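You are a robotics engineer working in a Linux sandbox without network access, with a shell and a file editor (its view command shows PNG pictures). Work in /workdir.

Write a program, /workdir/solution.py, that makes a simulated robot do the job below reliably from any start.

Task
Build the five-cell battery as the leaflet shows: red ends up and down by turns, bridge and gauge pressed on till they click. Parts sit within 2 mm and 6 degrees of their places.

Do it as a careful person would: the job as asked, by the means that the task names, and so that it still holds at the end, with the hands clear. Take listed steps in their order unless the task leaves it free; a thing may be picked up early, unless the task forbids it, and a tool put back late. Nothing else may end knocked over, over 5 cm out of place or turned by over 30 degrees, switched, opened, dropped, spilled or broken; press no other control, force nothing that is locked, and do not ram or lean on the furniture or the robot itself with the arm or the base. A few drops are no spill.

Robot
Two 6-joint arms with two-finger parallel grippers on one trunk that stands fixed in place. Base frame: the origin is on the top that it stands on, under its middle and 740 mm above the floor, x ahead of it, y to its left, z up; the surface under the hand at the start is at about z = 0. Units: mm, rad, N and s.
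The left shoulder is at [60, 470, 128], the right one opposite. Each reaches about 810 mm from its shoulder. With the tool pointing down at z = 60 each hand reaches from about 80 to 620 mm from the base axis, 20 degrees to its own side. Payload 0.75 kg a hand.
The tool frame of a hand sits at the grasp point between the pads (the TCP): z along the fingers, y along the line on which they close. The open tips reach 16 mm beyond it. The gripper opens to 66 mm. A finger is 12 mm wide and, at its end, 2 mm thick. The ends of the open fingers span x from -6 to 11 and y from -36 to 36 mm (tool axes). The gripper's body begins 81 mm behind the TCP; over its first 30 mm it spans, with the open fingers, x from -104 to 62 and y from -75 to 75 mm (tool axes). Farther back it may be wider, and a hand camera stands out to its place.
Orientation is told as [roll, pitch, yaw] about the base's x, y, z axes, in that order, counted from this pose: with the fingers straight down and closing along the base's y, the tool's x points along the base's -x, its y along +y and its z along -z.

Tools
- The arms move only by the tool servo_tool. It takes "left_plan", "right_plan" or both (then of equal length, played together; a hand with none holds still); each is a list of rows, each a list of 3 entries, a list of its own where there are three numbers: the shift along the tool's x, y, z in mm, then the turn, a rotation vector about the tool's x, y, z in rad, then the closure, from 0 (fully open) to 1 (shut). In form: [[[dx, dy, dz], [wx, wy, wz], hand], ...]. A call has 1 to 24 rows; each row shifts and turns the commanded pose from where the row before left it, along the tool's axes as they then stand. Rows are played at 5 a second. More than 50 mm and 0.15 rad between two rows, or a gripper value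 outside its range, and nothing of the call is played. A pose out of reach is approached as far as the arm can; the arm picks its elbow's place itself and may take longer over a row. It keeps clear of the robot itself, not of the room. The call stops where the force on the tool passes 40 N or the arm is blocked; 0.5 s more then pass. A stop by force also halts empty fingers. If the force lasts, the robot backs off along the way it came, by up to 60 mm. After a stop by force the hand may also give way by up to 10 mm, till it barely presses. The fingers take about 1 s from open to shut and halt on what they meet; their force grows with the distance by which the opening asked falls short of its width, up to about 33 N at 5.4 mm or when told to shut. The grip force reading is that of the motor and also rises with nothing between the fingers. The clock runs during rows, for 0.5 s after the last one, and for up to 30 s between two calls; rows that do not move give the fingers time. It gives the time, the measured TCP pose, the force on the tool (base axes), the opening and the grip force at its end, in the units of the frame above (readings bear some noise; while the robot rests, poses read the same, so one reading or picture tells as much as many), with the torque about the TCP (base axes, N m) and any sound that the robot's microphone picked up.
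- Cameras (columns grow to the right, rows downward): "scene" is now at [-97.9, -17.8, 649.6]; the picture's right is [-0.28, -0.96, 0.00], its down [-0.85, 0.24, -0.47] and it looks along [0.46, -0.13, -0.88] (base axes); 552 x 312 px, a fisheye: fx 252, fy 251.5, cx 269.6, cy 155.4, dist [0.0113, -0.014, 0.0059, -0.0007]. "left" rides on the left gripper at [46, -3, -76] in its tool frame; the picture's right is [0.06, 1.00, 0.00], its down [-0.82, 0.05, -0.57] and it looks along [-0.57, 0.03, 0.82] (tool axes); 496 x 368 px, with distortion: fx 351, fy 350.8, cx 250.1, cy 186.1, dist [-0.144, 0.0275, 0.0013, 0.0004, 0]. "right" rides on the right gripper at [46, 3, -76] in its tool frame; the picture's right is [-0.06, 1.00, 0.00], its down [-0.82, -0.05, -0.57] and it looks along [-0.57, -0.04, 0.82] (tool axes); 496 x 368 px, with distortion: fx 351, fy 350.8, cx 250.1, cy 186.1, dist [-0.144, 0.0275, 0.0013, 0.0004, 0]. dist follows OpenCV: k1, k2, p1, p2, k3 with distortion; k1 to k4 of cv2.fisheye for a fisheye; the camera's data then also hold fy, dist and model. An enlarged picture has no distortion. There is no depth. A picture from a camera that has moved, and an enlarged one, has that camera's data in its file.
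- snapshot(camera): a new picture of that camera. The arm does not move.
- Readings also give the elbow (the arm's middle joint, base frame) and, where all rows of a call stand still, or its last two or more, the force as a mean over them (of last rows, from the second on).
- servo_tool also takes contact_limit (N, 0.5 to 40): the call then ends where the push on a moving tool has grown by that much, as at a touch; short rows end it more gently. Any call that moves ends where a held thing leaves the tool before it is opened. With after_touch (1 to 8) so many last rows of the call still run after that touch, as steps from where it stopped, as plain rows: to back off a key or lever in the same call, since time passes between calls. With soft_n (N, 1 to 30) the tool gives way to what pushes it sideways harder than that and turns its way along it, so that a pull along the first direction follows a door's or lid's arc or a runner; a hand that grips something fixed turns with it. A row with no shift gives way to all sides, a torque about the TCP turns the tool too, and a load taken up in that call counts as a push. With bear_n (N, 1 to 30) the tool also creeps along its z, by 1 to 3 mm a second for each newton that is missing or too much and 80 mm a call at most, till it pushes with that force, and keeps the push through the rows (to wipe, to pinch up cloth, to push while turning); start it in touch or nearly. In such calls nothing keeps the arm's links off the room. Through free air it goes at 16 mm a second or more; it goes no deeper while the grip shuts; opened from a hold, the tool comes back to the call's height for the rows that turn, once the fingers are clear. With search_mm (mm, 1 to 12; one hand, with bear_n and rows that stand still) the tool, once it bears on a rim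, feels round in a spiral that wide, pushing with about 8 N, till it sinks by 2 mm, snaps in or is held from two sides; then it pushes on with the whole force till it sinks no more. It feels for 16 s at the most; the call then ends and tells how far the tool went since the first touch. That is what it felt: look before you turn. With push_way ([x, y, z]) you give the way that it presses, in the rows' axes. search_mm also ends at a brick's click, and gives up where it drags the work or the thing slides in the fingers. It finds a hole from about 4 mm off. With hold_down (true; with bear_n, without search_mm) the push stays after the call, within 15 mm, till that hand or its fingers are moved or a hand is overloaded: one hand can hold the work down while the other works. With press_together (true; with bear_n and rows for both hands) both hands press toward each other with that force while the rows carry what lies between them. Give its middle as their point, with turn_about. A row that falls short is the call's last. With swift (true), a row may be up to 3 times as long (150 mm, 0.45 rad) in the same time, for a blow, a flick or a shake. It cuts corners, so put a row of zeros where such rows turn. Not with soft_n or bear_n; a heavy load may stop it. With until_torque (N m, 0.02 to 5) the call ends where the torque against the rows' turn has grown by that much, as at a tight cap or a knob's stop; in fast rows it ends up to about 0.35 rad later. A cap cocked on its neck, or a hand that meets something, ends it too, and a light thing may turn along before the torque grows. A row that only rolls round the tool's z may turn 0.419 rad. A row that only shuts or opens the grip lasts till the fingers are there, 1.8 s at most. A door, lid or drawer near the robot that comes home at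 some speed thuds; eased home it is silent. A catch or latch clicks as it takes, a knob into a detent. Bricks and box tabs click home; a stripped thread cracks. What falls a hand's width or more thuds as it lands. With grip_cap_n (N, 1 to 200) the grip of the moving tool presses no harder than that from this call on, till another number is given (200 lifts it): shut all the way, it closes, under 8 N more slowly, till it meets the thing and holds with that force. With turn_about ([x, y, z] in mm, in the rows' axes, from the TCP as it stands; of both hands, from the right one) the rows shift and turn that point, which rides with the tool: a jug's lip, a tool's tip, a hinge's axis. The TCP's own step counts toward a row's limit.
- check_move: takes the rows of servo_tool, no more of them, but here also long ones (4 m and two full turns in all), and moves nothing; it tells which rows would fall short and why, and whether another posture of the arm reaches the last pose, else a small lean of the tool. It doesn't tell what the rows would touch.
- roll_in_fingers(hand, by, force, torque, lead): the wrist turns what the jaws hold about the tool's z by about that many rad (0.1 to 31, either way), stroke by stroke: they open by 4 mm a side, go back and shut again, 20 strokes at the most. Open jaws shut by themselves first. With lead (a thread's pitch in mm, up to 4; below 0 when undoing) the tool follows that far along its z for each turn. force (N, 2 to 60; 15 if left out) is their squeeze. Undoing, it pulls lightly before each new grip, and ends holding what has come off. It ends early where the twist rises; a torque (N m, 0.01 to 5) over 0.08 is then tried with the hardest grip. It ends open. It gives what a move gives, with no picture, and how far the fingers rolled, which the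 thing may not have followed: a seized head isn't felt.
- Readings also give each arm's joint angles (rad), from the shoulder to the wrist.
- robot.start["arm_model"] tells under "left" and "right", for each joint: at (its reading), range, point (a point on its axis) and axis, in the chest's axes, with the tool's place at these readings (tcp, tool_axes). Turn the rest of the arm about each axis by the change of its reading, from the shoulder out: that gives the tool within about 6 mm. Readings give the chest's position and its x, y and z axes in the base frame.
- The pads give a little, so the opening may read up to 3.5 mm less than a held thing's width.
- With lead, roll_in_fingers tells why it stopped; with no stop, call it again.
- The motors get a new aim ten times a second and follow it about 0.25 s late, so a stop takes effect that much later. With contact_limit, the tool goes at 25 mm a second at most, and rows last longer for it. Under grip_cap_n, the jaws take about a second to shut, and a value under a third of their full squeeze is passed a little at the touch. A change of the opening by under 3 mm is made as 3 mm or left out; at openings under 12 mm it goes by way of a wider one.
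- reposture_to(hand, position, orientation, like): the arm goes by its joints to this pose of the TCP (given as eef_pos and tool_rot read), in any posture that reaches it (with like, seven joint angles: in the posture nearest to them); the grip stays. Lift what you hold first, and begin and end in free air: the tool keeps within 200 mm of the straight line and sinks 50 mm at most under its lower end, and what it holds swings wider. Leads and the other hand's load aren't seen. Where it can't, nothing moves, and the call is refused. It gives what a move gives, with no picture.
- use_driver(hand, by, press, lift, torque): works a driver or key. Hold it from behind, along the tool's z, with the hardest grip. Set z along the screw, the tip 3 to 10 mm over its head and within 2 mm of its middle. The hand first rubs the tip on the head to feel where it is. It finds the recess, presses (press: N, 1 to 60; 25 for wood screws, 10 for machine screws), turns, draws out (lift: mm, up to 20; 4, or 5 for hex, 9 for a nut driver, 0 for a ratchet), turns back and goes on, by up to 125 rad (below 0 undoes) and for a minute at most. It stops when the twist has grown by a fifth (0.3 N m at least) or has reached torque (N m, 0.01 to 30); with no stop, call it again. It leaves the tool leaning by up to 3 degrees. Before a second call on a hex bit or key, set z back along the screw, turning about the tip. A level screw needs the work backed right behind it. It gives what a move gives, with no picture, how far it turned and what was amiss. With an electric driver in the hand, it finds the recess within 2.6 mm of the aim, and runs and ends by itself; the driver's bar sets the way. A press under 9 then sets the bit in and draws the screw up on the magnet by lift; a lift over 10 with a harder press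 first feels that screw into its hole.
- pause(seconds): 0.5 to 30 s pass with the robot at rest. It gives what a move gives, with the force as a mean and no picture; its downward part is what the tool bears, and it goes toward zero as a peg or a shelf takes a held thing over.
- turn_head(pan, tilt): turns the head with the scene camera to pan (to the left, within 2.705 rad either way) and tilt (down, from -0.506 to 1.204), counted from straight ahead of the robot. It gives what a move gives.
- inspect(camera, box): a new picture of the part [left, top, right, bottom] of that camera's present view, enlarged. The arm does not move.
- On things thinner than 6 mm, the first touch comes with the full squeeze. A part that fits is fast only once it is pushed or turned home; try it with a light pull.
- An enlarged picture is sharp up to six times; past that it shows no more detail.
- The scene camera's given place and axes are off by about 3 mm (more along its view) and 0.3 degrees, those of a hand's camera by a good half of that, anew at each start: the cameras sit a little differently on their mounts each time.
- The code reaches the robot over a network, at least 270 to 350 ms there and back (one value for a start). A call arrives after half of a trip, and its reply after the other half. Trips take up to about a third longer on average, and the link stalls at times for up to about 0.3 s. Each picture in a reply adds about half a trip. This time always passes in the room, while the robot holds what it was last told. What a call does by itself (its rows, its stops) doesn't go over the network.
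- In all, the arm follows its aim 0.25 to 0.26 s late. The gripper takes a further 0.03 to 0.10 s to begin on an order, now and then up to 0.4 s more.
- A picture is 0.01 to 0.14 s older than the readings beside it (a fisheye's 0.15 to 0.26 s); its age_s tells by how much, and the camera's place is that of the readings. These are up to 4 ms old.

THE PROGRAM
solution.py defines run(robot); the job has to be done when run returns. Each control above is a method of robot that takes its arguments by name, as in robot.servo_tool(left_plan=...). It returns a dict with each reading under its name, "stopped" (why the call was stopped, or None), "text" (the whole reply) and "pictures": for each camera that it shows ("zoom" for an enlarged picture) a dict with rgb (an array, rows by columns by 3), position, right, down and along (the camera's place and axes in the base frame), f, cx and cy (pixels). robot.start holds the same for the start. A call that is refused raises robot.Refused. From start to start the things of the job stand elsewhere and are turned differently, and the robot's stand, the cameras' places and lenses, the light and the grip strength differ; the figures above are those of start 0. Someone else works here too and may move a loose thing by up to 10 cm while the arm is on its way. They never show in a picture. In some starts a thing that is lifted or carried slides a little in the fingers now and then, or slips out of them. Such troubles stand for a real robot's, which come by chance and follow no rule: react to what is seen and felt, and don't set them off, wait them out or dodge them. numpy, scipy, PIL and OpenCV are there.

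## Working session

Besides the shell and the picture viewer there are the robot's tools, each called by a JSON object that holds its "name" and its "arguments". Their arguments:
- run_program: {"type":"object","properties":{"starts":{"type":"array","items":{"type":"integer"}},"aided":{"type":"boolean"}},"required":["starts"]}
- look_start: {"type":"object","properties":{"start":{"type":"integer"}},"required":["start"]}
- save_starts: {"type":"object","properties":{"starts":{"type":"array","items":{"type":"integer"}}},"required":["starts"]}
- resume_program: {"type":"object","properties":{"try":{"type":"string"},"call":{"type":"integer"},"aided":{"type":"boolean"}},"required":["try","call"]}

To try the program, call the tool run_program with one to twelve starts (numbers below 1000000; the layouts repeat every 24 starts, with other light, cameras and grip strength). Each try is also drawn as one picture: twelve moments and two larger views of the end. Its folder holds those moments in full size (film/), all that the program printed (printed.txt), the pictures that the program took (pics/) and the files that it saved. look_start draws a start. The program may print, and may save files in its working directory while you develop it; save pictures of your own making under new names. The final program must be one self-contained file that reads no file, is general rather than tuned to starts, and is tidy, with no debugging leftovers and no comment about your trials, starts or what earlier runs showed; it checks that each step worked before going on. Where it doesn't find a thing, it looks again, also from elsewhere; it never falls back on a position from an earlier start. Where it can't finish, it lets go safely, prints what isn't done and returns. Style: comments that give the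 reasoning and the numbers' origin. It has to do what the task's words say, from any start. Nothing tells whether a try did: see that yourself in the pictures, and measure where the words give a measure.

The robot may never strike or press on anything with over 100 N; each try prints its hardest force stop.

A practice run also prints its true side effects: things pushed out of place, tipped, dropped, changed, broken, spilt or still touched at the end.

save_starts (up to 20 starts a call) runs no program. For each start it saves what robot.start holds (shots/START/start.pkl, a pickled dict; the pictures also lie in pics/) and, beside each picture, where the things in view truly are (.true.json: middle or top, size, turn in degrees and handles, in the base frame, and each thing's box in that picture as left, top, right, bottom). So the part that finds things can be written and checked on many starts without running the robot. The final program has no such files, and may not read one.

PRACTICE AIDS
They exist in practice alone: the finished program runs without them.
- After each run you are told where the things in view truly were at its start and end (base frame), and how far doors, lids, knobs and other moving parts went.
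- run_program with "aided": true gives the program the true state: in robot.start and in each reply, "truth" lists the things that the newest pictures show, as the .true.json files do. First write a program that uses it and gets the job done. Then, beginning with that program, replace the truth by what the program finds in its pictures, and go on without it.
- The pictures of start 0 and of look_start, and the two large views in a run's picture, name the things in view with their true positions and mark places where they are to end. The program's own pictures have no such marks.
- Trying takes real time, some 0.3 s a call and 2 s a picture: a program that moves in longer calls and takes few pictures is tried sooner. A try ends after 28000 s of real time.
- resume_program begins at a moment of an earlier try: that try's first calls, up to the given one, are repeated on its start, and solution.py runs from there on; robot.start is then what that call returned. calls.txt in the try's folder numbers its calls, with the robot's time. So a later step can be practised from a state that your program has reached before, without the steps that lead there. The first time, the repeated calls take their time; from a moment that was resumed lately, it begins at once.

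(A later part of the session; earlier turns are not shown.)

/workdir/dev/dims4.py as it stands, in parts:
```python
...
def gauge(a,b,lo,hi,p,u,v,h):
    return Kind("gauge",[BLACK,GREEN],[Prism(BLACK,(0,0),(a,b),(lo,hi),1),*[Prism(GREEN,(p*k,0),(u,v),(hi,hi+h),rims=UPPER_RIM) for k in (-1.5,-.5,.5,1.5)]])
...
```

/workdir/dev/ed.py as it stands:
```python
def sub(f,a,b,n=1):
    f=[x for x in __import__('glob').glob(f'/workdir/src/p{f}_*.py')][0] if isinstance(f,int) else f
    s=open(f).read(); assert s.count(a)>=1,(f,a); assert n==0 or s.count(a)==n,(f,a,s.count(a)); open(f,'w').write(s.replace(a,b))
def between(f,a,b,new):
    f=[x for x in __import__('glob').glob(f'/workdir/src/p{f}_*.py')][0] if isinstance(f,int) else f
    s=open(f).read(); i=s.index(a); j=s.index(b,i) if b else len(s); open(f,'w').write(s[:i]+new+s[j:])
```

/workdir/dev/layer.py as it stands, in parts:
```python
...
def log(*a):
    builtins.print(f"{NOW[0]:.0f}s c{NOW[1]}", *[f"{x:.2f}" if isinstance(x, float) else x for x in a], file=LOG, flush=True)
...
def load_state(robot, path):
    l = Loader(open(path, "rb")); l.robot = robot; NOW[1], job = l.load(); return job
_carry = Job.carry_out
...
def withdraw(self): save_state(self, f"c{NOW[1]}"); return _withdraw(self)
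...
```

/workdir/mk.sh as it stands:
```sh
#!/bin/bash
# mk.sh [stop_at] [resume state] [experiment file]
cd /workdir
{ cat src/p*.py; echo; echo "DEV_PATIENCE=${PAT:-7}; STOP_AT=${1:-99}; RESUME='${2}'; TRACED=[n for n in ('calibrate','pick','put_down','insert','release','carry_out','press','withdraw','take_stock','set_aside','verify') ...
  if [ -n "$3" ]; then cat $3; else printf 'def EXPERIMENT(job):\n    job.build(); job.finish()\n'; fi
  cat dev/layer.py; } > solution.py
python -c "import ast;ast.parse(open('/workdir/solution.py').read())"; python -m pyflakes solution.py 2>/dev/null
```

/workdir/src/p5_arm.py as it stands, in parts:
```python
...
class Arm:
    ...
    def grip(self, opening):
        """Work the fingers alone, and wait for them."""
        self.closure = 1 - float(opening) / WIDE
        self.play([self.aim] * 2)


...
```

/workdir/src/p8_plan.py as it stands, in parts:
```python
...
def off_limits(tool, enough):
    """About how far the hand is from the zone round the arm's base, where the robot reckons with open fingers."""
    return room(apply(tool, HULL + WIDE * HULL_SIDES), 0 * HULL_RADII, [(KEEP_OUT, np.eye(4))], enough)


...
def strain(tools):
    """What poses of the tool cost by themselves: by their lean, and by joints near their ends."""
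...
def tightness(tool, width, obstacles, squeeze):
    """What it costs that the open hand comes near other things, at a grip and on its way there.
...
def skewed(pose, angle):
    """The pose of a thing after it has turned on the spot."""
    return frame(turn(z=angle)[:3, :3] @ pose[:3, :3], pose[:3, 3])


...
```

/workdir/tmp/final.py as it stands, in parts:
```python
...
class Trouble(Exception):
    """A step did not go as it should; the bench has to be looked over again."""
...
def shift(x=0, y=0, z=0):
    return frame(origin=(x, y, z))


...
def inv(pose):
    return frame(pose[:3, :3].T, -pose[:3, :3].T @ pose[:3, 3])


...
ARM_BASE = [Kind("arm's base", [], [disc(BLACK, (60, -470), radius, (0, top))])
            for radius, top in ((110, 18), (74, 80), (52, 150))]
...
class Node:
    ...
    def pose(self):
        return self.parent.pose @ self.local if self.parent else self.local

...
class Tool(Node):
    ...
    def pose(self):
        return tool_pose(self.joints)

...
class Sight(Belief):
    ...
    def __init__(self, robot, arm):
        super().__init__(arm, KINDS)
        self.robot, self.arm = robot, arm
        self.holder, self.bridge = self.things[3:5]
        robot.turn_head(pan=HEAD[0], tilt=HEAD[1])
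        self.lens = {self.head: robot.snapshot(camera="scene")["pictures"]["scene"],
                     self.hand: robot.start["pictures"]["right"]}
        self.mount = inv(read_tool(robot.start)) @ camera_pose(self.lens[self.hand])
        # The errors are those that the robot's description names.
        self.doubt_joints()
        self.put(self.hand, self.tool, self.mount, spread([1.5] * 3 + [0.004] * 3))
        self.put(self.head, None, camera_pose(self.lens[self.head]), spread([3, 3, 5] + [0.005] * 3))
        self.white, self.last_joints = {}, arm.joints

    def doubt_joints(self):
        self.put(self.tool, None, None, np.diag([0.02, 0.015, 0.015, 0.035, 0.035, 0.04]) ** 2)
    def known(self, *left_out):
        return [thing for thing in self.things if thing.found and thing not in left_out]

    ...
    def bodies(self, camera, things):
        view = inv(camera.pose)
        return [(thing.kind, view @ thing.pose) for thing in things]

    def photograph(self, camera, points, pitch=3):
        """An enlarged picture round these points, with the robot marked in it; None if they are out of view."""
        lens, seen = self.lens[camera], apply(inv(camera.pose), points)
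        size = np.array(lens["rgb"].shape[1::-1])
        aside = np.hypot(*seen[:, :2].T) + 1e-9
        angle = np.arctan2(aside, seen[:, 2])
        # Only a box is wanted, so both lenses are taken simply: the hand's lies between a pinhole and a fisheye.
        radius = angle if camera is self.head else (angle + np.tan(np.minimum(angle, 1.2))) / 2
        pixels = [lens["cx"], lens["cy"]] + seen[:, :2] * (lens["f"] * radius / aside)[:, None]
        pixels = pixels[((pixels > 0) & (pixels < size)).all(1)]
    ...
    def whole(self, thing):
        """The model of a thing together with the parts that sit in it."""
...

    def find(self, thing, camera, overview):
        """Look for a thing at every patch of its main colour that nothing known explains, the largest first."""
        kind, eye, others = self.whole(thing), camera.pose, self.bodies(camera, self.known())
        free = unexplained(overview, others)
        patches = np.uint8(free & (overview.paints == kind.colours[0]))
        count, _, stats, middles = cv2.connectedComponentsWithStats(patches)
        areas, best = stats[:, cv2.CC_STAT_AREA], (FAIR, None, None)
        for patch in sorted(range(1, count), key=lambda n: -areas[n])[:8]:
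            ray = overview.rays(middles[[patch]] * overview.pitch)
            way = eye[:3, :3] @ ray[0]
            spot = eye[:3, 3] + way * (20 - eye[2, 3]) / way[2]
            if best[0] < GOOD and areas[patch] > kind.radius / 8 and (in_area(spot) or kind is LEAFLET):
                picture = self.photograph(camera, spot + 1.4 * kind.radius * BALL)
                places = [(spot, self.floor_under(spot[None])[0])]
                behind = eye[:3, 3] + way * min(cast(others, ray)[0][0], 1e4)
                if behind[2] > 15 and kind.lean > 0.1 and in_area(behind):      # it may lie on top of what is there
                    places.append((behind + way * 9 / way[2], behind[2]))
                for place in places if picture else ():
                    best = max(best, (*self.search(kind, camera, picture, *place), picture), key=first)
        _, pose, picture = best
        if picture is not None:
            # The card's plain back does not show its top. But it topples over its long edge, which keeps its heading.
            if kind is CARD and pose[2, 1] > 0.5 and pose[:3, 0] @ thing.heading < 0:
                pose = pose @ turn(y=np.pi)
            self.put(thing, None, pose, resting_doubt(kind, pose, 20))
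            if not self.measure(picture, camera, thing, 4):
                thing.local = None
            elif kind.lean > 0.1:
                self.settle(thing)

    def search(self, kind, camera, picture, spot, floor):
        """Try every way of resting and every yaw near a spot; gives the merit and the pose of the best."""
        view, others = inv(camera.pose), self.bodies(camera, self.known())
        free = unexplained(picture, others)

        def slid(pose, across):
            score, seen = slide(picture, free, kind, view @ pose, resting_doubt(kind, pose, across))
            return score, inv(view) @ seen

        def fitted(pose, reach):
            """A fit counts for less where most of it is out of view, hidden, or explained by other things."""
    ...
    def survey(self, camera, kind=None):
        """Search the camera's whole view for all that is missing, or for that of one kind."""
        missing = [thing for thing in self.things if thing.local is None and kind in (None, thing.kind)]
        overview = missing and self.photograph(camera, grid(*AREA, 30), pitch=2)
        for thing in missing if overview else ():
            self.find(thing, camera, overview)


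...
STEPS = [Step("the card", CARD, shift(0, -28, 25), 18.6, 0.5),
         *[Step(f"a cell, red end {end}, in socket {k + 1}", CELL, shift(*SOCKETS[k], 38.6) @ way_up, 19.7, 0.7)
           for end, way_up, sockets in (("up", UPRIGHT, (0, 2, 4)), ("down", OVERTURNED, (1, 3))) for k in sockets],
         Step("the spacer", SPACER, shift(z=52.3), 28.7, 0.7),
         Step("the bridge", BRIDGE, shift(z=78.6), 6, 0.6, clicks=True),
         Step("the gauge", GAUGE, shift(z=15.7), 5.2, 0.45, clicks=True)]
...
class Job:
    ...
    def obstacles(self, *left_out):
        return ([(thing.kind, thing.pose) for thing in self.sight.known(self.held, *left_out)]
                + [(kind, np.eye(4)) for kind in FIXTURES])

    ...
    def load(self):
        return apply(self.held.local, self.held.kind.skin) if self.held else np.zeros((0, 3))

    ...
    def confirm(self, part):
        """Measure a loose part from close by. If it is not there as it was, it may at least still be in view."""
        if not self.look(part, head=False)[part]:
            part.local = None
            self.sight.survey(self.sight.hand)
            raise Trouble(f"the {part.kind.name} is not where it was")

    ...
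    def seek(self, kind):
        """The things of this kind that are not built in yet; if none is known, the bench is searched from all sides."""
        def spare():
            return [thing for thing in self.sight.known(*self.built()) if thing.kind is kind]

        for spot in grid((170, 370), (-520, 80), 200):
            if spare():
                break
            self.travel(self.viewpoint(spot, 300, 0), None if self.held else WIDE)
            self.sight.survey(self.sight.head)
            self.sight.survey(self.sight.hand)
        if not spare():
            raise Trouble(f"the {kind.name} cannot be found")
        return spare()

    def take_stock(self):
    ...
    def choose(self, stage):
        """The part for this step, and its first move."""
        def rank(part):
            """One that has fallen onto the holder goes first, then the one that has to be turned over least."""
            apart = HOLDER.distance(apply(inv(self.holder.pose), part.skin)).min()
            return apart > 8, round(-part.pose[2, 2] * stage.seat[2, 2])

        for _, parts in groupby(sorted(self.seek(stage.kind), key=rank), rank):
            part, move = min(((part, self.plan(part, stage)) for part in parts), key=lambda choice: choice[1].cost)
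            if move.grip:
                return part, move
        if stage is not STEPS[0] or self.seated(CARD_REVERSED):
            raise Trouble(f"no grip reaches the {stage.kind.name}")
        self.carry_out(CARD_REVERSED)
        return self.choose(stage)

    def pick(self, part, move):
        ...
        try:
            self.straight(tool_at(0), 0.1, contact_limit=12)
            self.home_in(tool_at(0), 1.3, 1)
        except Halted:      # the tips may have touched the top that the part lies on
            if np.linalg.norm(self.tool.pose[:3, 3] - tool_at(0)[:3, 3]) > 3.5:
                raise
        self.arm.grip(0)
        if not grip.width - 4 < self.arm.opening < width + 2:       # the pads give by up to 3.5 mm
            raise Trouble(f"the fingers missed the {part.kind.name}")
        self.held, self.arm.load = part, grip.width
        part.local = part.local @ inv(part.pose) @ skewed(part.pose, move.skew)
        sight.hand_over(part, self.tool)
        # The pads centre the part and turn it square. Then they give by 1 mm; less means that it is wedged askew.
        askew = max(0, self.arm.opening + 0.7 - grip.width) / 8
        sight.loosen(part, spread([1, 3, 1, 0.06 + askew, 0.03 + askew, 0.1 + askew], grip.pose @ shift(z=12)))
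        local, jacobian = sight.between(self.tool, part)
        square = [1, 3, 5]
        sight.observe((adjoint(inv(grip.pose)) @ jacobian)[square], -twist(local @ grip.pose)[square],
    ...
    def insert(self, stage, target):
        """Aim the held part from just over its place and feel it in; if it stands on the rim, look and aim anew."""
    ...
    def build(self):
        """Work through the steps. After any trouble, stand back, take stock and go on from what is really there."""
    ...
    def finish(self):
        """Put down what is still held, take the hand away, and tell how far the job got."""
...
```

```bash
cd /workdir; grep -E "DO |TROUBLE|gauge" runs/042_start21/log.txt | cut -c1-170 | sed -n '1,60p'; grep -E "gauge|TROUBLE" runs/037_start21/log.txt | cut -c1-150 | head -20
```

```text
0s c537 DO take_stock
0s c549   #11 head gauge True m0.91 q0.97 n1 moved [ 3.  -1.4  3.9] [ 0.1  0.  -0. ] sig [3.4 3.1 2. ]
0s c549 DO carry_out the bridge
0s c550 DO pick bridge@[ 352. -255.   18.] up[-0.01  0.01  1.  ] cost 12.4 skew 0 w32 at [66.  0. -4.] dir [ 0.  0. -1.]
828s c559 DO put_down @[ 140. -230.    6.] up[0. 0. 1.]
838s c565 DO release
843s c569 DO pick bridge@[ 141. -231.    7.] up[-0.01 -0.    1.  ] cost 6.3 skew 0 w32 at [ 0.  0. -4.] dir [ 0.  0. -1.]
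854s c576 DO insert the bridge @[ 331. -188.   79.] up[-0.  0.  1.]
884s c596 DO release
889s c599 DO verify the bridge bridge@[ 331. -187.   79.] up[-0.01 -0.01  1.  ]
889s c601 DO carry_out the gauge
889s c611 DO pick gauge@[ 222. -463.   15.] up[ 0.02 -0.    1.  ] cost 4.8 skew 0 w17.8 at [ 0.  0. -0.] dir [ 0.  0. -1.]
899s c613   #31 hand gauge True m0.96 q0.98 n2 moved [ 1.5 -1.1  0.3] [-0.2  1.4  0.3] sig [3.4 2.9 2.3]
902s c615   #32 hand gauge False m0.04 q0.08 n55 moved [1.8 9.9 0.7] [-1.6  0.5 -2.9] sig [0.7 0.5 1.8]
902s c619   #33 hand gauge True m0.80 q0.72 n10 moved [ 0.4 -0.7 -0.6] [-1.  -4.4  4.9] sig [ 7.8 18.9 20. ]
902s c619 TROUBLE A setback: the gauge is not where it was.
902s c619 DO withdraw
917s c622 DO take_stock
917s c627   #38 head gauge None m0.00 q0.00 n0 moved [0. 0. 0.] [0. 0. 0.] sig [ 4.8 12.9 15.4]
917s c627 DO carry_out the gauge
917s c627 TROUBLE A setback: no grip reaches the gauge.
917s c627 DO withdraw
924s c628 DO take_stock
924s c633   #43 head gauge None m0.00 q0.00 n0 moved [0. 0. 0.] [0. 0. 0.] sig [ 4.9 13.2 15.7]
924s c633 DO carry_out the gauge
924s c633 TROUBLE A setback: no grip reaches the gauge.
924s c633 DO withdraw
931s c634 DO take_stock
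931s c639   #48 head gauge None m0.00 q0.00 n0 moved [0. 0. 0.] [0. 0. 0.] sig [ 5.1 13.5 16. ]
931s c639 DO calibrate
950s c648 DO carry_out the gauge
950s c648 TROUBLE A setback: no grip reaches the gauge.
950s c648 DO withdraw
957s c649 DO take_stock
957s c654   #83 head gauge None m0.00 q0.00 n0 moved [0. 0. 0.] [0. 0. 0.] sig [ 5.2 13.8 16.3]
957s c654 DO carry_out the gauge
957s c654 TROUBLE A setback: no grip reaches the gauge.
957s c654 DO withdraw
964s c655 DO take_stock
964s c660   #88 head gauge None m0.00 q0.00 n0 moved [0. 0. 0.] [0. 0. 0.] sig [ 5.3 14.1 16.6]
964s c660 DO carry_out the gauge
964s c660 TROUBLE A setback: no grip reaches the gauge.
964s c660 DO withdraw
971s c661 DO take_stock
971s c666   #93 head gauge None m0.00 q0.00 n0 moved [0. 0. 0.] [0. 0. 0.] sig [ 5.5 14.4 16.8]
971s c666 DO carry_out the gauge
971s c666 TROUBLE A setback: no grip reaches the gauge.
971s c666 DO withdraw
978s c667 DO take_stock
978s c672   #98 head gauge None m0.00 q0.00 n0 moved [0. 0. 0.] [0. 0. 0.] sig [ 5.6 14.7 17.1]
978s c672 DO calibrate
997s c681 DO carry_out the gauge
997s c681 TROUBLE A setback: no grip reaches the gauge.
997s c681 DO withdraw
1005s c682 DO take_stock
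1005s c687   #133 head gauge None m0.00 q0.00 n0 moved [0. 0. 0.] [0. 0. 0.] sig [ 5.7 15.  17.4]
1005s c687 DO carry_out the gauge
1005s c687 TROUBLE A setback: no grip reaches the gauge.
1005s c687 DO withdraw
1012s c688 DO take_stock
4s c3 TROUBLE Not a trouble, faults: {4: 'drop', 7: 'drop', 1: 'shift'}
4s c17   #12 head gauge True m0.91 q0.97 n1 moved [-3.3  1.5 -4. ] [-0.6  0.5  0.2] sig [20.4 20.3  4.9]
130s c74 TROUBLE A belief shift injected [-19. -26.]
130s c74 TROUBLE A setback: the holder is not where it was.
138s c88   #45 head gauge True m0.91 q0.97 n1 moved [ 4.  -1.5  4.3] [ 0.1  0.2 -0. ] sig [3.4 3.1 2.1]
390s c256 TROUBLE A drop injected cell [ 321. -172.  129.]
392s c258 TROUBLE A setback: the part has left the fingers.
398s c271   #110 head gauge True m0.91 q0.97 n1 moved [ 3.  -1.4  3.8] [ 0.1  0.  -0. ] sig [3.3 3.1 1.8]
720s c490 TROUBLE A drop injected bridge [ 332. -188.  115.]
723s c492 TROUBLE A setback: the part has left the fingers.
732s c507   #201 head gauge True m0.91 q0.97 n1 moved [ 2.6 -1.2  3.3] [-0.   0.2  0. ] sig [3.3 3.1 1.9]
798s c537 TROUBLE A setback: no grip reaches the bridge.
809s c550   #215 head gauge True m0.91 q0.97 n1 moved [ 2.7 -1.3  3.5] [0.  0.1 0. ] sig [3.4 3.1 2.1]
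809s c550 TROUBLE A setback: no grip reaches the bridge.
818s c563   #227 head gauge True m0.91 q0.97 n1 moved [ 2.8 -1.3  3.6] [-0.  -0.1 -0. ] sig [3.4 3.1 2.2]
844s c572 TROUBLE A setback: no grip reaches the bridge.
849s c585   #266 head gauge True m0.91 q0.97 n1 moved [ 3.2 -1.5  4.1] [ 0.1 -0.1 -0. ] sig [3.5 3.1 2.4]
849s c585 TROUBLE A setback: no grip reaches the bridge.
859s c598   #278 head gauge True m0.91 q0.97 n1 moved [ 3.  -1.4  3.8] [ 0. -0.  0.] sig [3.5 3.2 2.5]
859s c598 TROUBLE A setback: no grip reaches the bridge.
```

```bash
cd /workdir/dev; cat shots.py | tail -22; python shots.py 042_start21 31 32 33
```

```text
from dev import *
OLD=[LEAFLET,BOARD,RACK,HOLDER,BRIDGE,SPACER,CARD,GAUGE,CELL]
def KD(k): return OLD[k] if isinstance(k,int) else [x for x in KINDS if x.name==k][0]
def shot_picture(s):
    d=dict(f=s['f'],cx=s['centre'][0],cy=s['centre'][1],rgb=cv2.imdecode(s['png'],1),right=[1,0,0],down=[0,1,0],along=[0,0,1],position=[0,0,0])
    p=Picture(d,s['white'],s['pitch']); p.hidden=s['hidden']; return p
def shot_bodies(s,fit=True):
    b=[(KD(k),p) for k,p in s['bodies']]
    if fit and s['fit'] is not None: b[0]=(b[0][0],s['fit'])
    return b
def shots_of(run): return pickle.load(open(glob.glob(f'/workdir/runs/{run}*/shots.pkl')[0],'rb'))
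if __name__=='__main__':
    S=shots_of(sys.argv[1]); ims=[]; idx=[]
    for a in sys.argv[2:]:
        if '-' in a: lo,hi=a.split('-'); idx+=range(int(lo),min(int(hi)+1,len(S)))
        else: idx.append(int(a))
    for i in idx:
        s=S[i]; b=shot_bodies(s); im=overlay(shot_picture(s),b,[0],text=f"{i} {s['phase']} {b[0][0].name} {s['v']} m{s['m']:.2f}")
        if im.shape[0]>400: im=cv2.resize(im,(400,400),interpolation=cv2.INTER_AREA)
        ims.append(im)
    sheet(ims,3)
```

View /workdir/tmp/a.png

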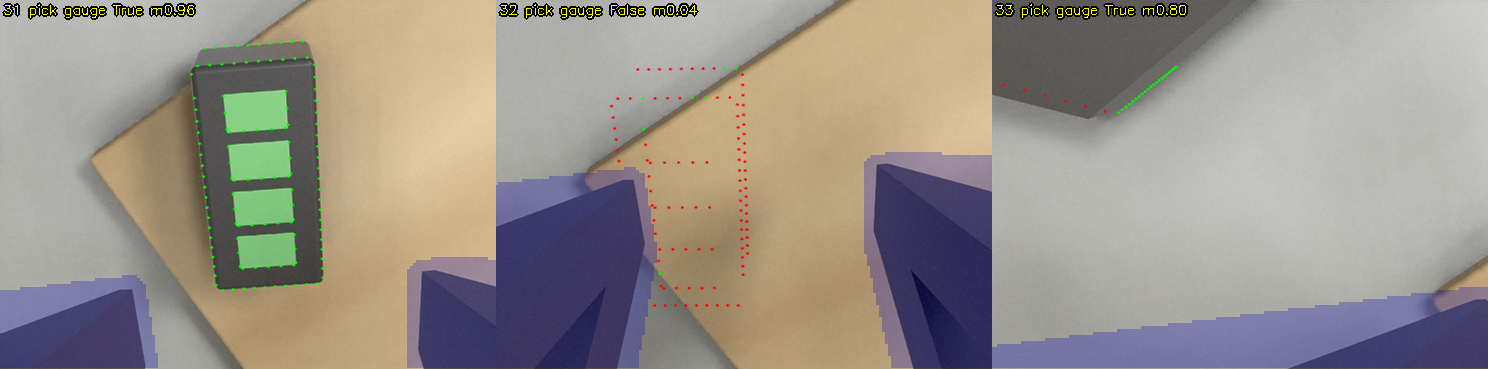

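```bash
cd /workdir; cat > tmp/edit6.py <<'EOF'
import sys
sys.path.insert(0, '/workdir/dev')
from ed import *
sub(7, '''        self.white, self.last_joints = {}, arm.joints
''', '''        self.white, self.last_joints = {}, arm.joints
        self.refuted = []           # kinds, and the points at which they could not be had
''')
sub(7, '''    def photograph(self, camera, points, pitch=3):
''', '''    def scenery(self, camera):
        """The bodies that a search passes over: the known things and the arm's base, which is as black as the gauge."""
        return self.bodies(camera, self.known()) + [(tier, inv(camera.pose)) for tier in ARM_BASE]

    def photograph(self, camera, points, pitch=3):
''')
sub(7, '''kind, eye, others = self.whole(thing), camera.pose, self.bodies(camera, self.known())''',
       '''kind, eye, others = self.whole(thing), camera.pose, self.scenery(camera)''')
sub(7, '''view, others = inv(camera.pose), self.bodies(camera, self.known())''',
       '''view, others = inv(camera.pose), self.scenery(camera)''')
sub(7, '''                    best = max(best, (*self.search(kind, camera, picture, *place), picture), key=first)
''', '''                    merit, pose = self.search(kind, camera, picture, *place)
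                    if merit > best[0] and not self.mistrusted(thing.kind, pose):
                        best = merit, pose, picture
''')
sub(7, '''    def find(self, thing, camera, overview):
''', '''    def refute(self, thing):
        """Forget where a thing was taken to be, and note that it could not be had there."""
        self.refuted.append((thing.kind, thing.pose[:3, 3]))
        thing.local = None

    def mistrusted(self, kind, pose):
        """Where that has happened twice, something else is probably being mistaken for it."""
        return sum(other is kind and np.linalg.norm(point - pose[:3, 3]) < 20 for other, point in self.refuted) > 1

    def find(self, thing, camera, overview):
''')
sub(9, '''            part.local = None
            self.sight.survey(self.sight.hand)
''', '''            self.sight.refute(part)
            self.sight.survey(self.sight.hand)
''')
sub(9, '''        if not spare():
            raise Trouble(f"the {kind.name} cannot be found")
''', '''        if not spare():
            self.sight.refuted.clear()      # since it is nowhere else, the places that have failed get another turn
            raise Trouble(f"the {kind.name} cannot be found")
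''')
sub(9, '''        for _, parts in groupby(sorted(self.seek(stage.kind), key=rank), rank):
''', '''        spare = sorted(self.seek(stage.kind), key=rank)
        for _, parts in groupby(spare, rank):
''')
sub(9, '''            raise Trouble(f"no grip reaches the {stage.kind.name}")
''', '''            self.sight.refute(spare[0])
            raise Trouble(f"no grip reaches the {stage.kind.name}")
''')
sub(9, '''            raise Trouble(f"the fingers missed the {part.kind.name}")
''', '''            sight.refute(part)
            raise Trouble(f"the fingers missed the {part.kind.name}")
''')
sub('/workdir/dev/layer.py', '''NOW[1], job = l.load(); return job''', '''NOW[1], job = l.load(); job.sight.__dict__.setdefault("refuted", []); return job''')
EOF
python tmp/edit6.py; cat src/p*.py > tmp/final.py; python dev/lint.py tmp/final.py; awk 'length > 120 {print FILENAME":"FNR": "length": "$0}' src/p*.py; grep STATE runs/042_start21/log.txt | head -8; tail -3 runs/042_start21/calls.txt; head -3 runs/042_start21/calls.txt
```

```text
unused: {}
undefined: []
0s c549 STATE c549 after call 549
889s c601 STATE c601 after call 601
902s c619 STATE c619 after call 619
917s c627 STATE c627 after call 627
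917s c627 STATE c627 after call 627
924s c633 STATE c633 after call 633
924s c633 STATE c633 after call 633
950s c648 STATE c648 after call 648
692 1014.3 s inspect
693 1014.9 s inspect
694 1019.1 s servo_tool
1 2.1 s reposture_to
2 3.6 s turn_head
3 4.0 s snapshot
```

```bash
cd /workdir; cat > tmp/e_after.py <<'EOF'
def EXPERIMENT(job):
    job.withdraw(); job.build(); job.finish()
EOF
PAT=10 ./mk.sh 99 /workdir/runs/042_start21/state_c619.pkl tmp/e_after.py
cat > tmp/inject_part.py <<'EOF'
# development only: the part is believed to be where it is not, as if it had just been moved
FAULTS = {}
_init = Job.__init__
def init(self, robot):
    _init(self, robot)
    rng = np.random.default_rng(int(abs(robot.start["right_eef_pos"][0] * 1000 + robot.start["right_eef_pos"][1] * 10)) + 5)
    FAULTS["rng"] = rng
    FAULTS["todo"] = {0, 6, 7, 8, *rng.choice([1, 2, 3, 4, 5], 2, replace=False)}
Job.__init__ = init
_choose = Job.choose
def choose(self, stage):
    part, move = _choose(self, stage)
    k = next((k for k, s in enumerate(STEPS) if s is stage), None)
    if k in FAULTS["todo"]:
        FAULTS["todo"].remove(k); rng = FAULTS["rng"]; real = part.local
        for _ in range(30):
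            a = rng.uniform(0, 6.28); d = rng.uniform(15, 100)
            part.local = shift(d * np.cos(a), d * np.sin(a)) @ skewed(real, rng.uniform(-0.4, 0.4))
            tool = skewed(part.pose, move.skew) @ move.grip.pose
            if np.isfinite(strain(tool) + tightness(tool, move.grip.width, self.obstacles(part), 1.5)) and off_limits(tool, 20) > 8:
                log("TROUBLE A belief shift injected", part.kind.name, (part.local[:2, 3] - real[:2, 3]).round()); break
        else: part.local = real
    return part, move
Job.choose = choose
def EXPERIMENT(job):
    job.build(); job.finish()
EOF
```

```text
(no output)
```

{"name": "resume_program", "arguments": {"try": "042_start21", "call": 619}}

```text
start 21: the program ran to its end; ended at 978 s after 47 calls; force stops 0; side effects: none; picture: runs/043_start21/film.png
truly, at the start (base frame, mm): cell holder middle [320.0, -189.0, 39.0], turned -97.0 degrees; green protection card middle [220.0, -356.0, 25.0], turned -88.0 degrees; purple lithium cell middle [272.0, 0.0, 39.0], turned -92.0 degrees; purple lithium cell middle [274.0, 50.0, 39.0], turned -92.0 degrees; purple lithium cell middle [327.0, -27.0, 39.0], turned -92.0 degrees; purple lithium cell middle [329.0, 23.0, 39.0], turned -92.0 degrees; purple lithium cell middle [294.0, -75.0, 15.0], turned 106.0 degrees; orange cell spacer middle [284.0, -394.0, 11.0], turned -88.0 degrees; orange contact bridge middle [346.0, -391.0, 18.0], turned -88.0 degrees; charge gauge module middle [221.0, -465.0, 15.0], turned 154.0 degrees; cell rack board middle [300.0, -1.0, 11.0], turned -92.0 degrees; pack parts board middle [289.0, -393.0, 10.0], turned -88.0 degrees; blue workshop t-shirt middle [328.0, 308.0, 44.0], its own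 corners (two of the hem, then the upper outer ends) [[422.0, 316.0, 4.0], [318.0, 288.0, 2.0], [408.0, 436.0, 12.0], [397.0, 248.0, 1.0]], the middle of its top edge [217.0, 340.0, 4.0], 12% lying open; battery leaflet middle [544.0, -208.0, 133.0], turned -79.0 degrees
truly, at the end (base frame, mm): cell holder middle [324.0, -189.0, 39.0], turned -98.0 degrees; green protection card middle [301.0, -186.0, 25.0], turned -98.0 degrees; orange cell spacer middle [332.0, -190.0, 53.0], turned -98.0 degrees; orange contact bridge middle [332.0, -190.0, 83.0], turned -98.0 degrees; charge gauge module middle [332.0, -190.0, 94.0], turned 82.0 degrees; blue workshop t-shirt middle [328.0, 308.0, 44.0], its own corners (two of the hem, then the upper outer ends) [[422.0, 316.0, 4.0], [318.0, 288.0, 2.0], [408.0, 436.0, 12.0], [397.0, 248.0, 1.0]], the middle of its top edge [217.0, 340.0, 4.0], 12% lying open; pack parts board middle [288.0, -393.0, 10.0], turned -88.0 degrees; yellow test lead middle [305.0, 739.0, 3.0]; lamp test box middle [485.0, 735.0, 48.0], turned -90.0 degrees; battery leaflet middle [544.0, -208.0, 133.0], turned -79.0 degrees; blue test lead middle [230.0, 739.0, 3.0]
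916s A setback: no grip reaches the gauge.
978s The battery is built; bridge and gauge have clicked.
```

```bash
cd /workdir; mkdir -p bak/src_h; cp src/*.py bak/src_h/; PAT=16 ./mk.sh 99 "" tmp/inject_part.py
```

```text
(no output)
```

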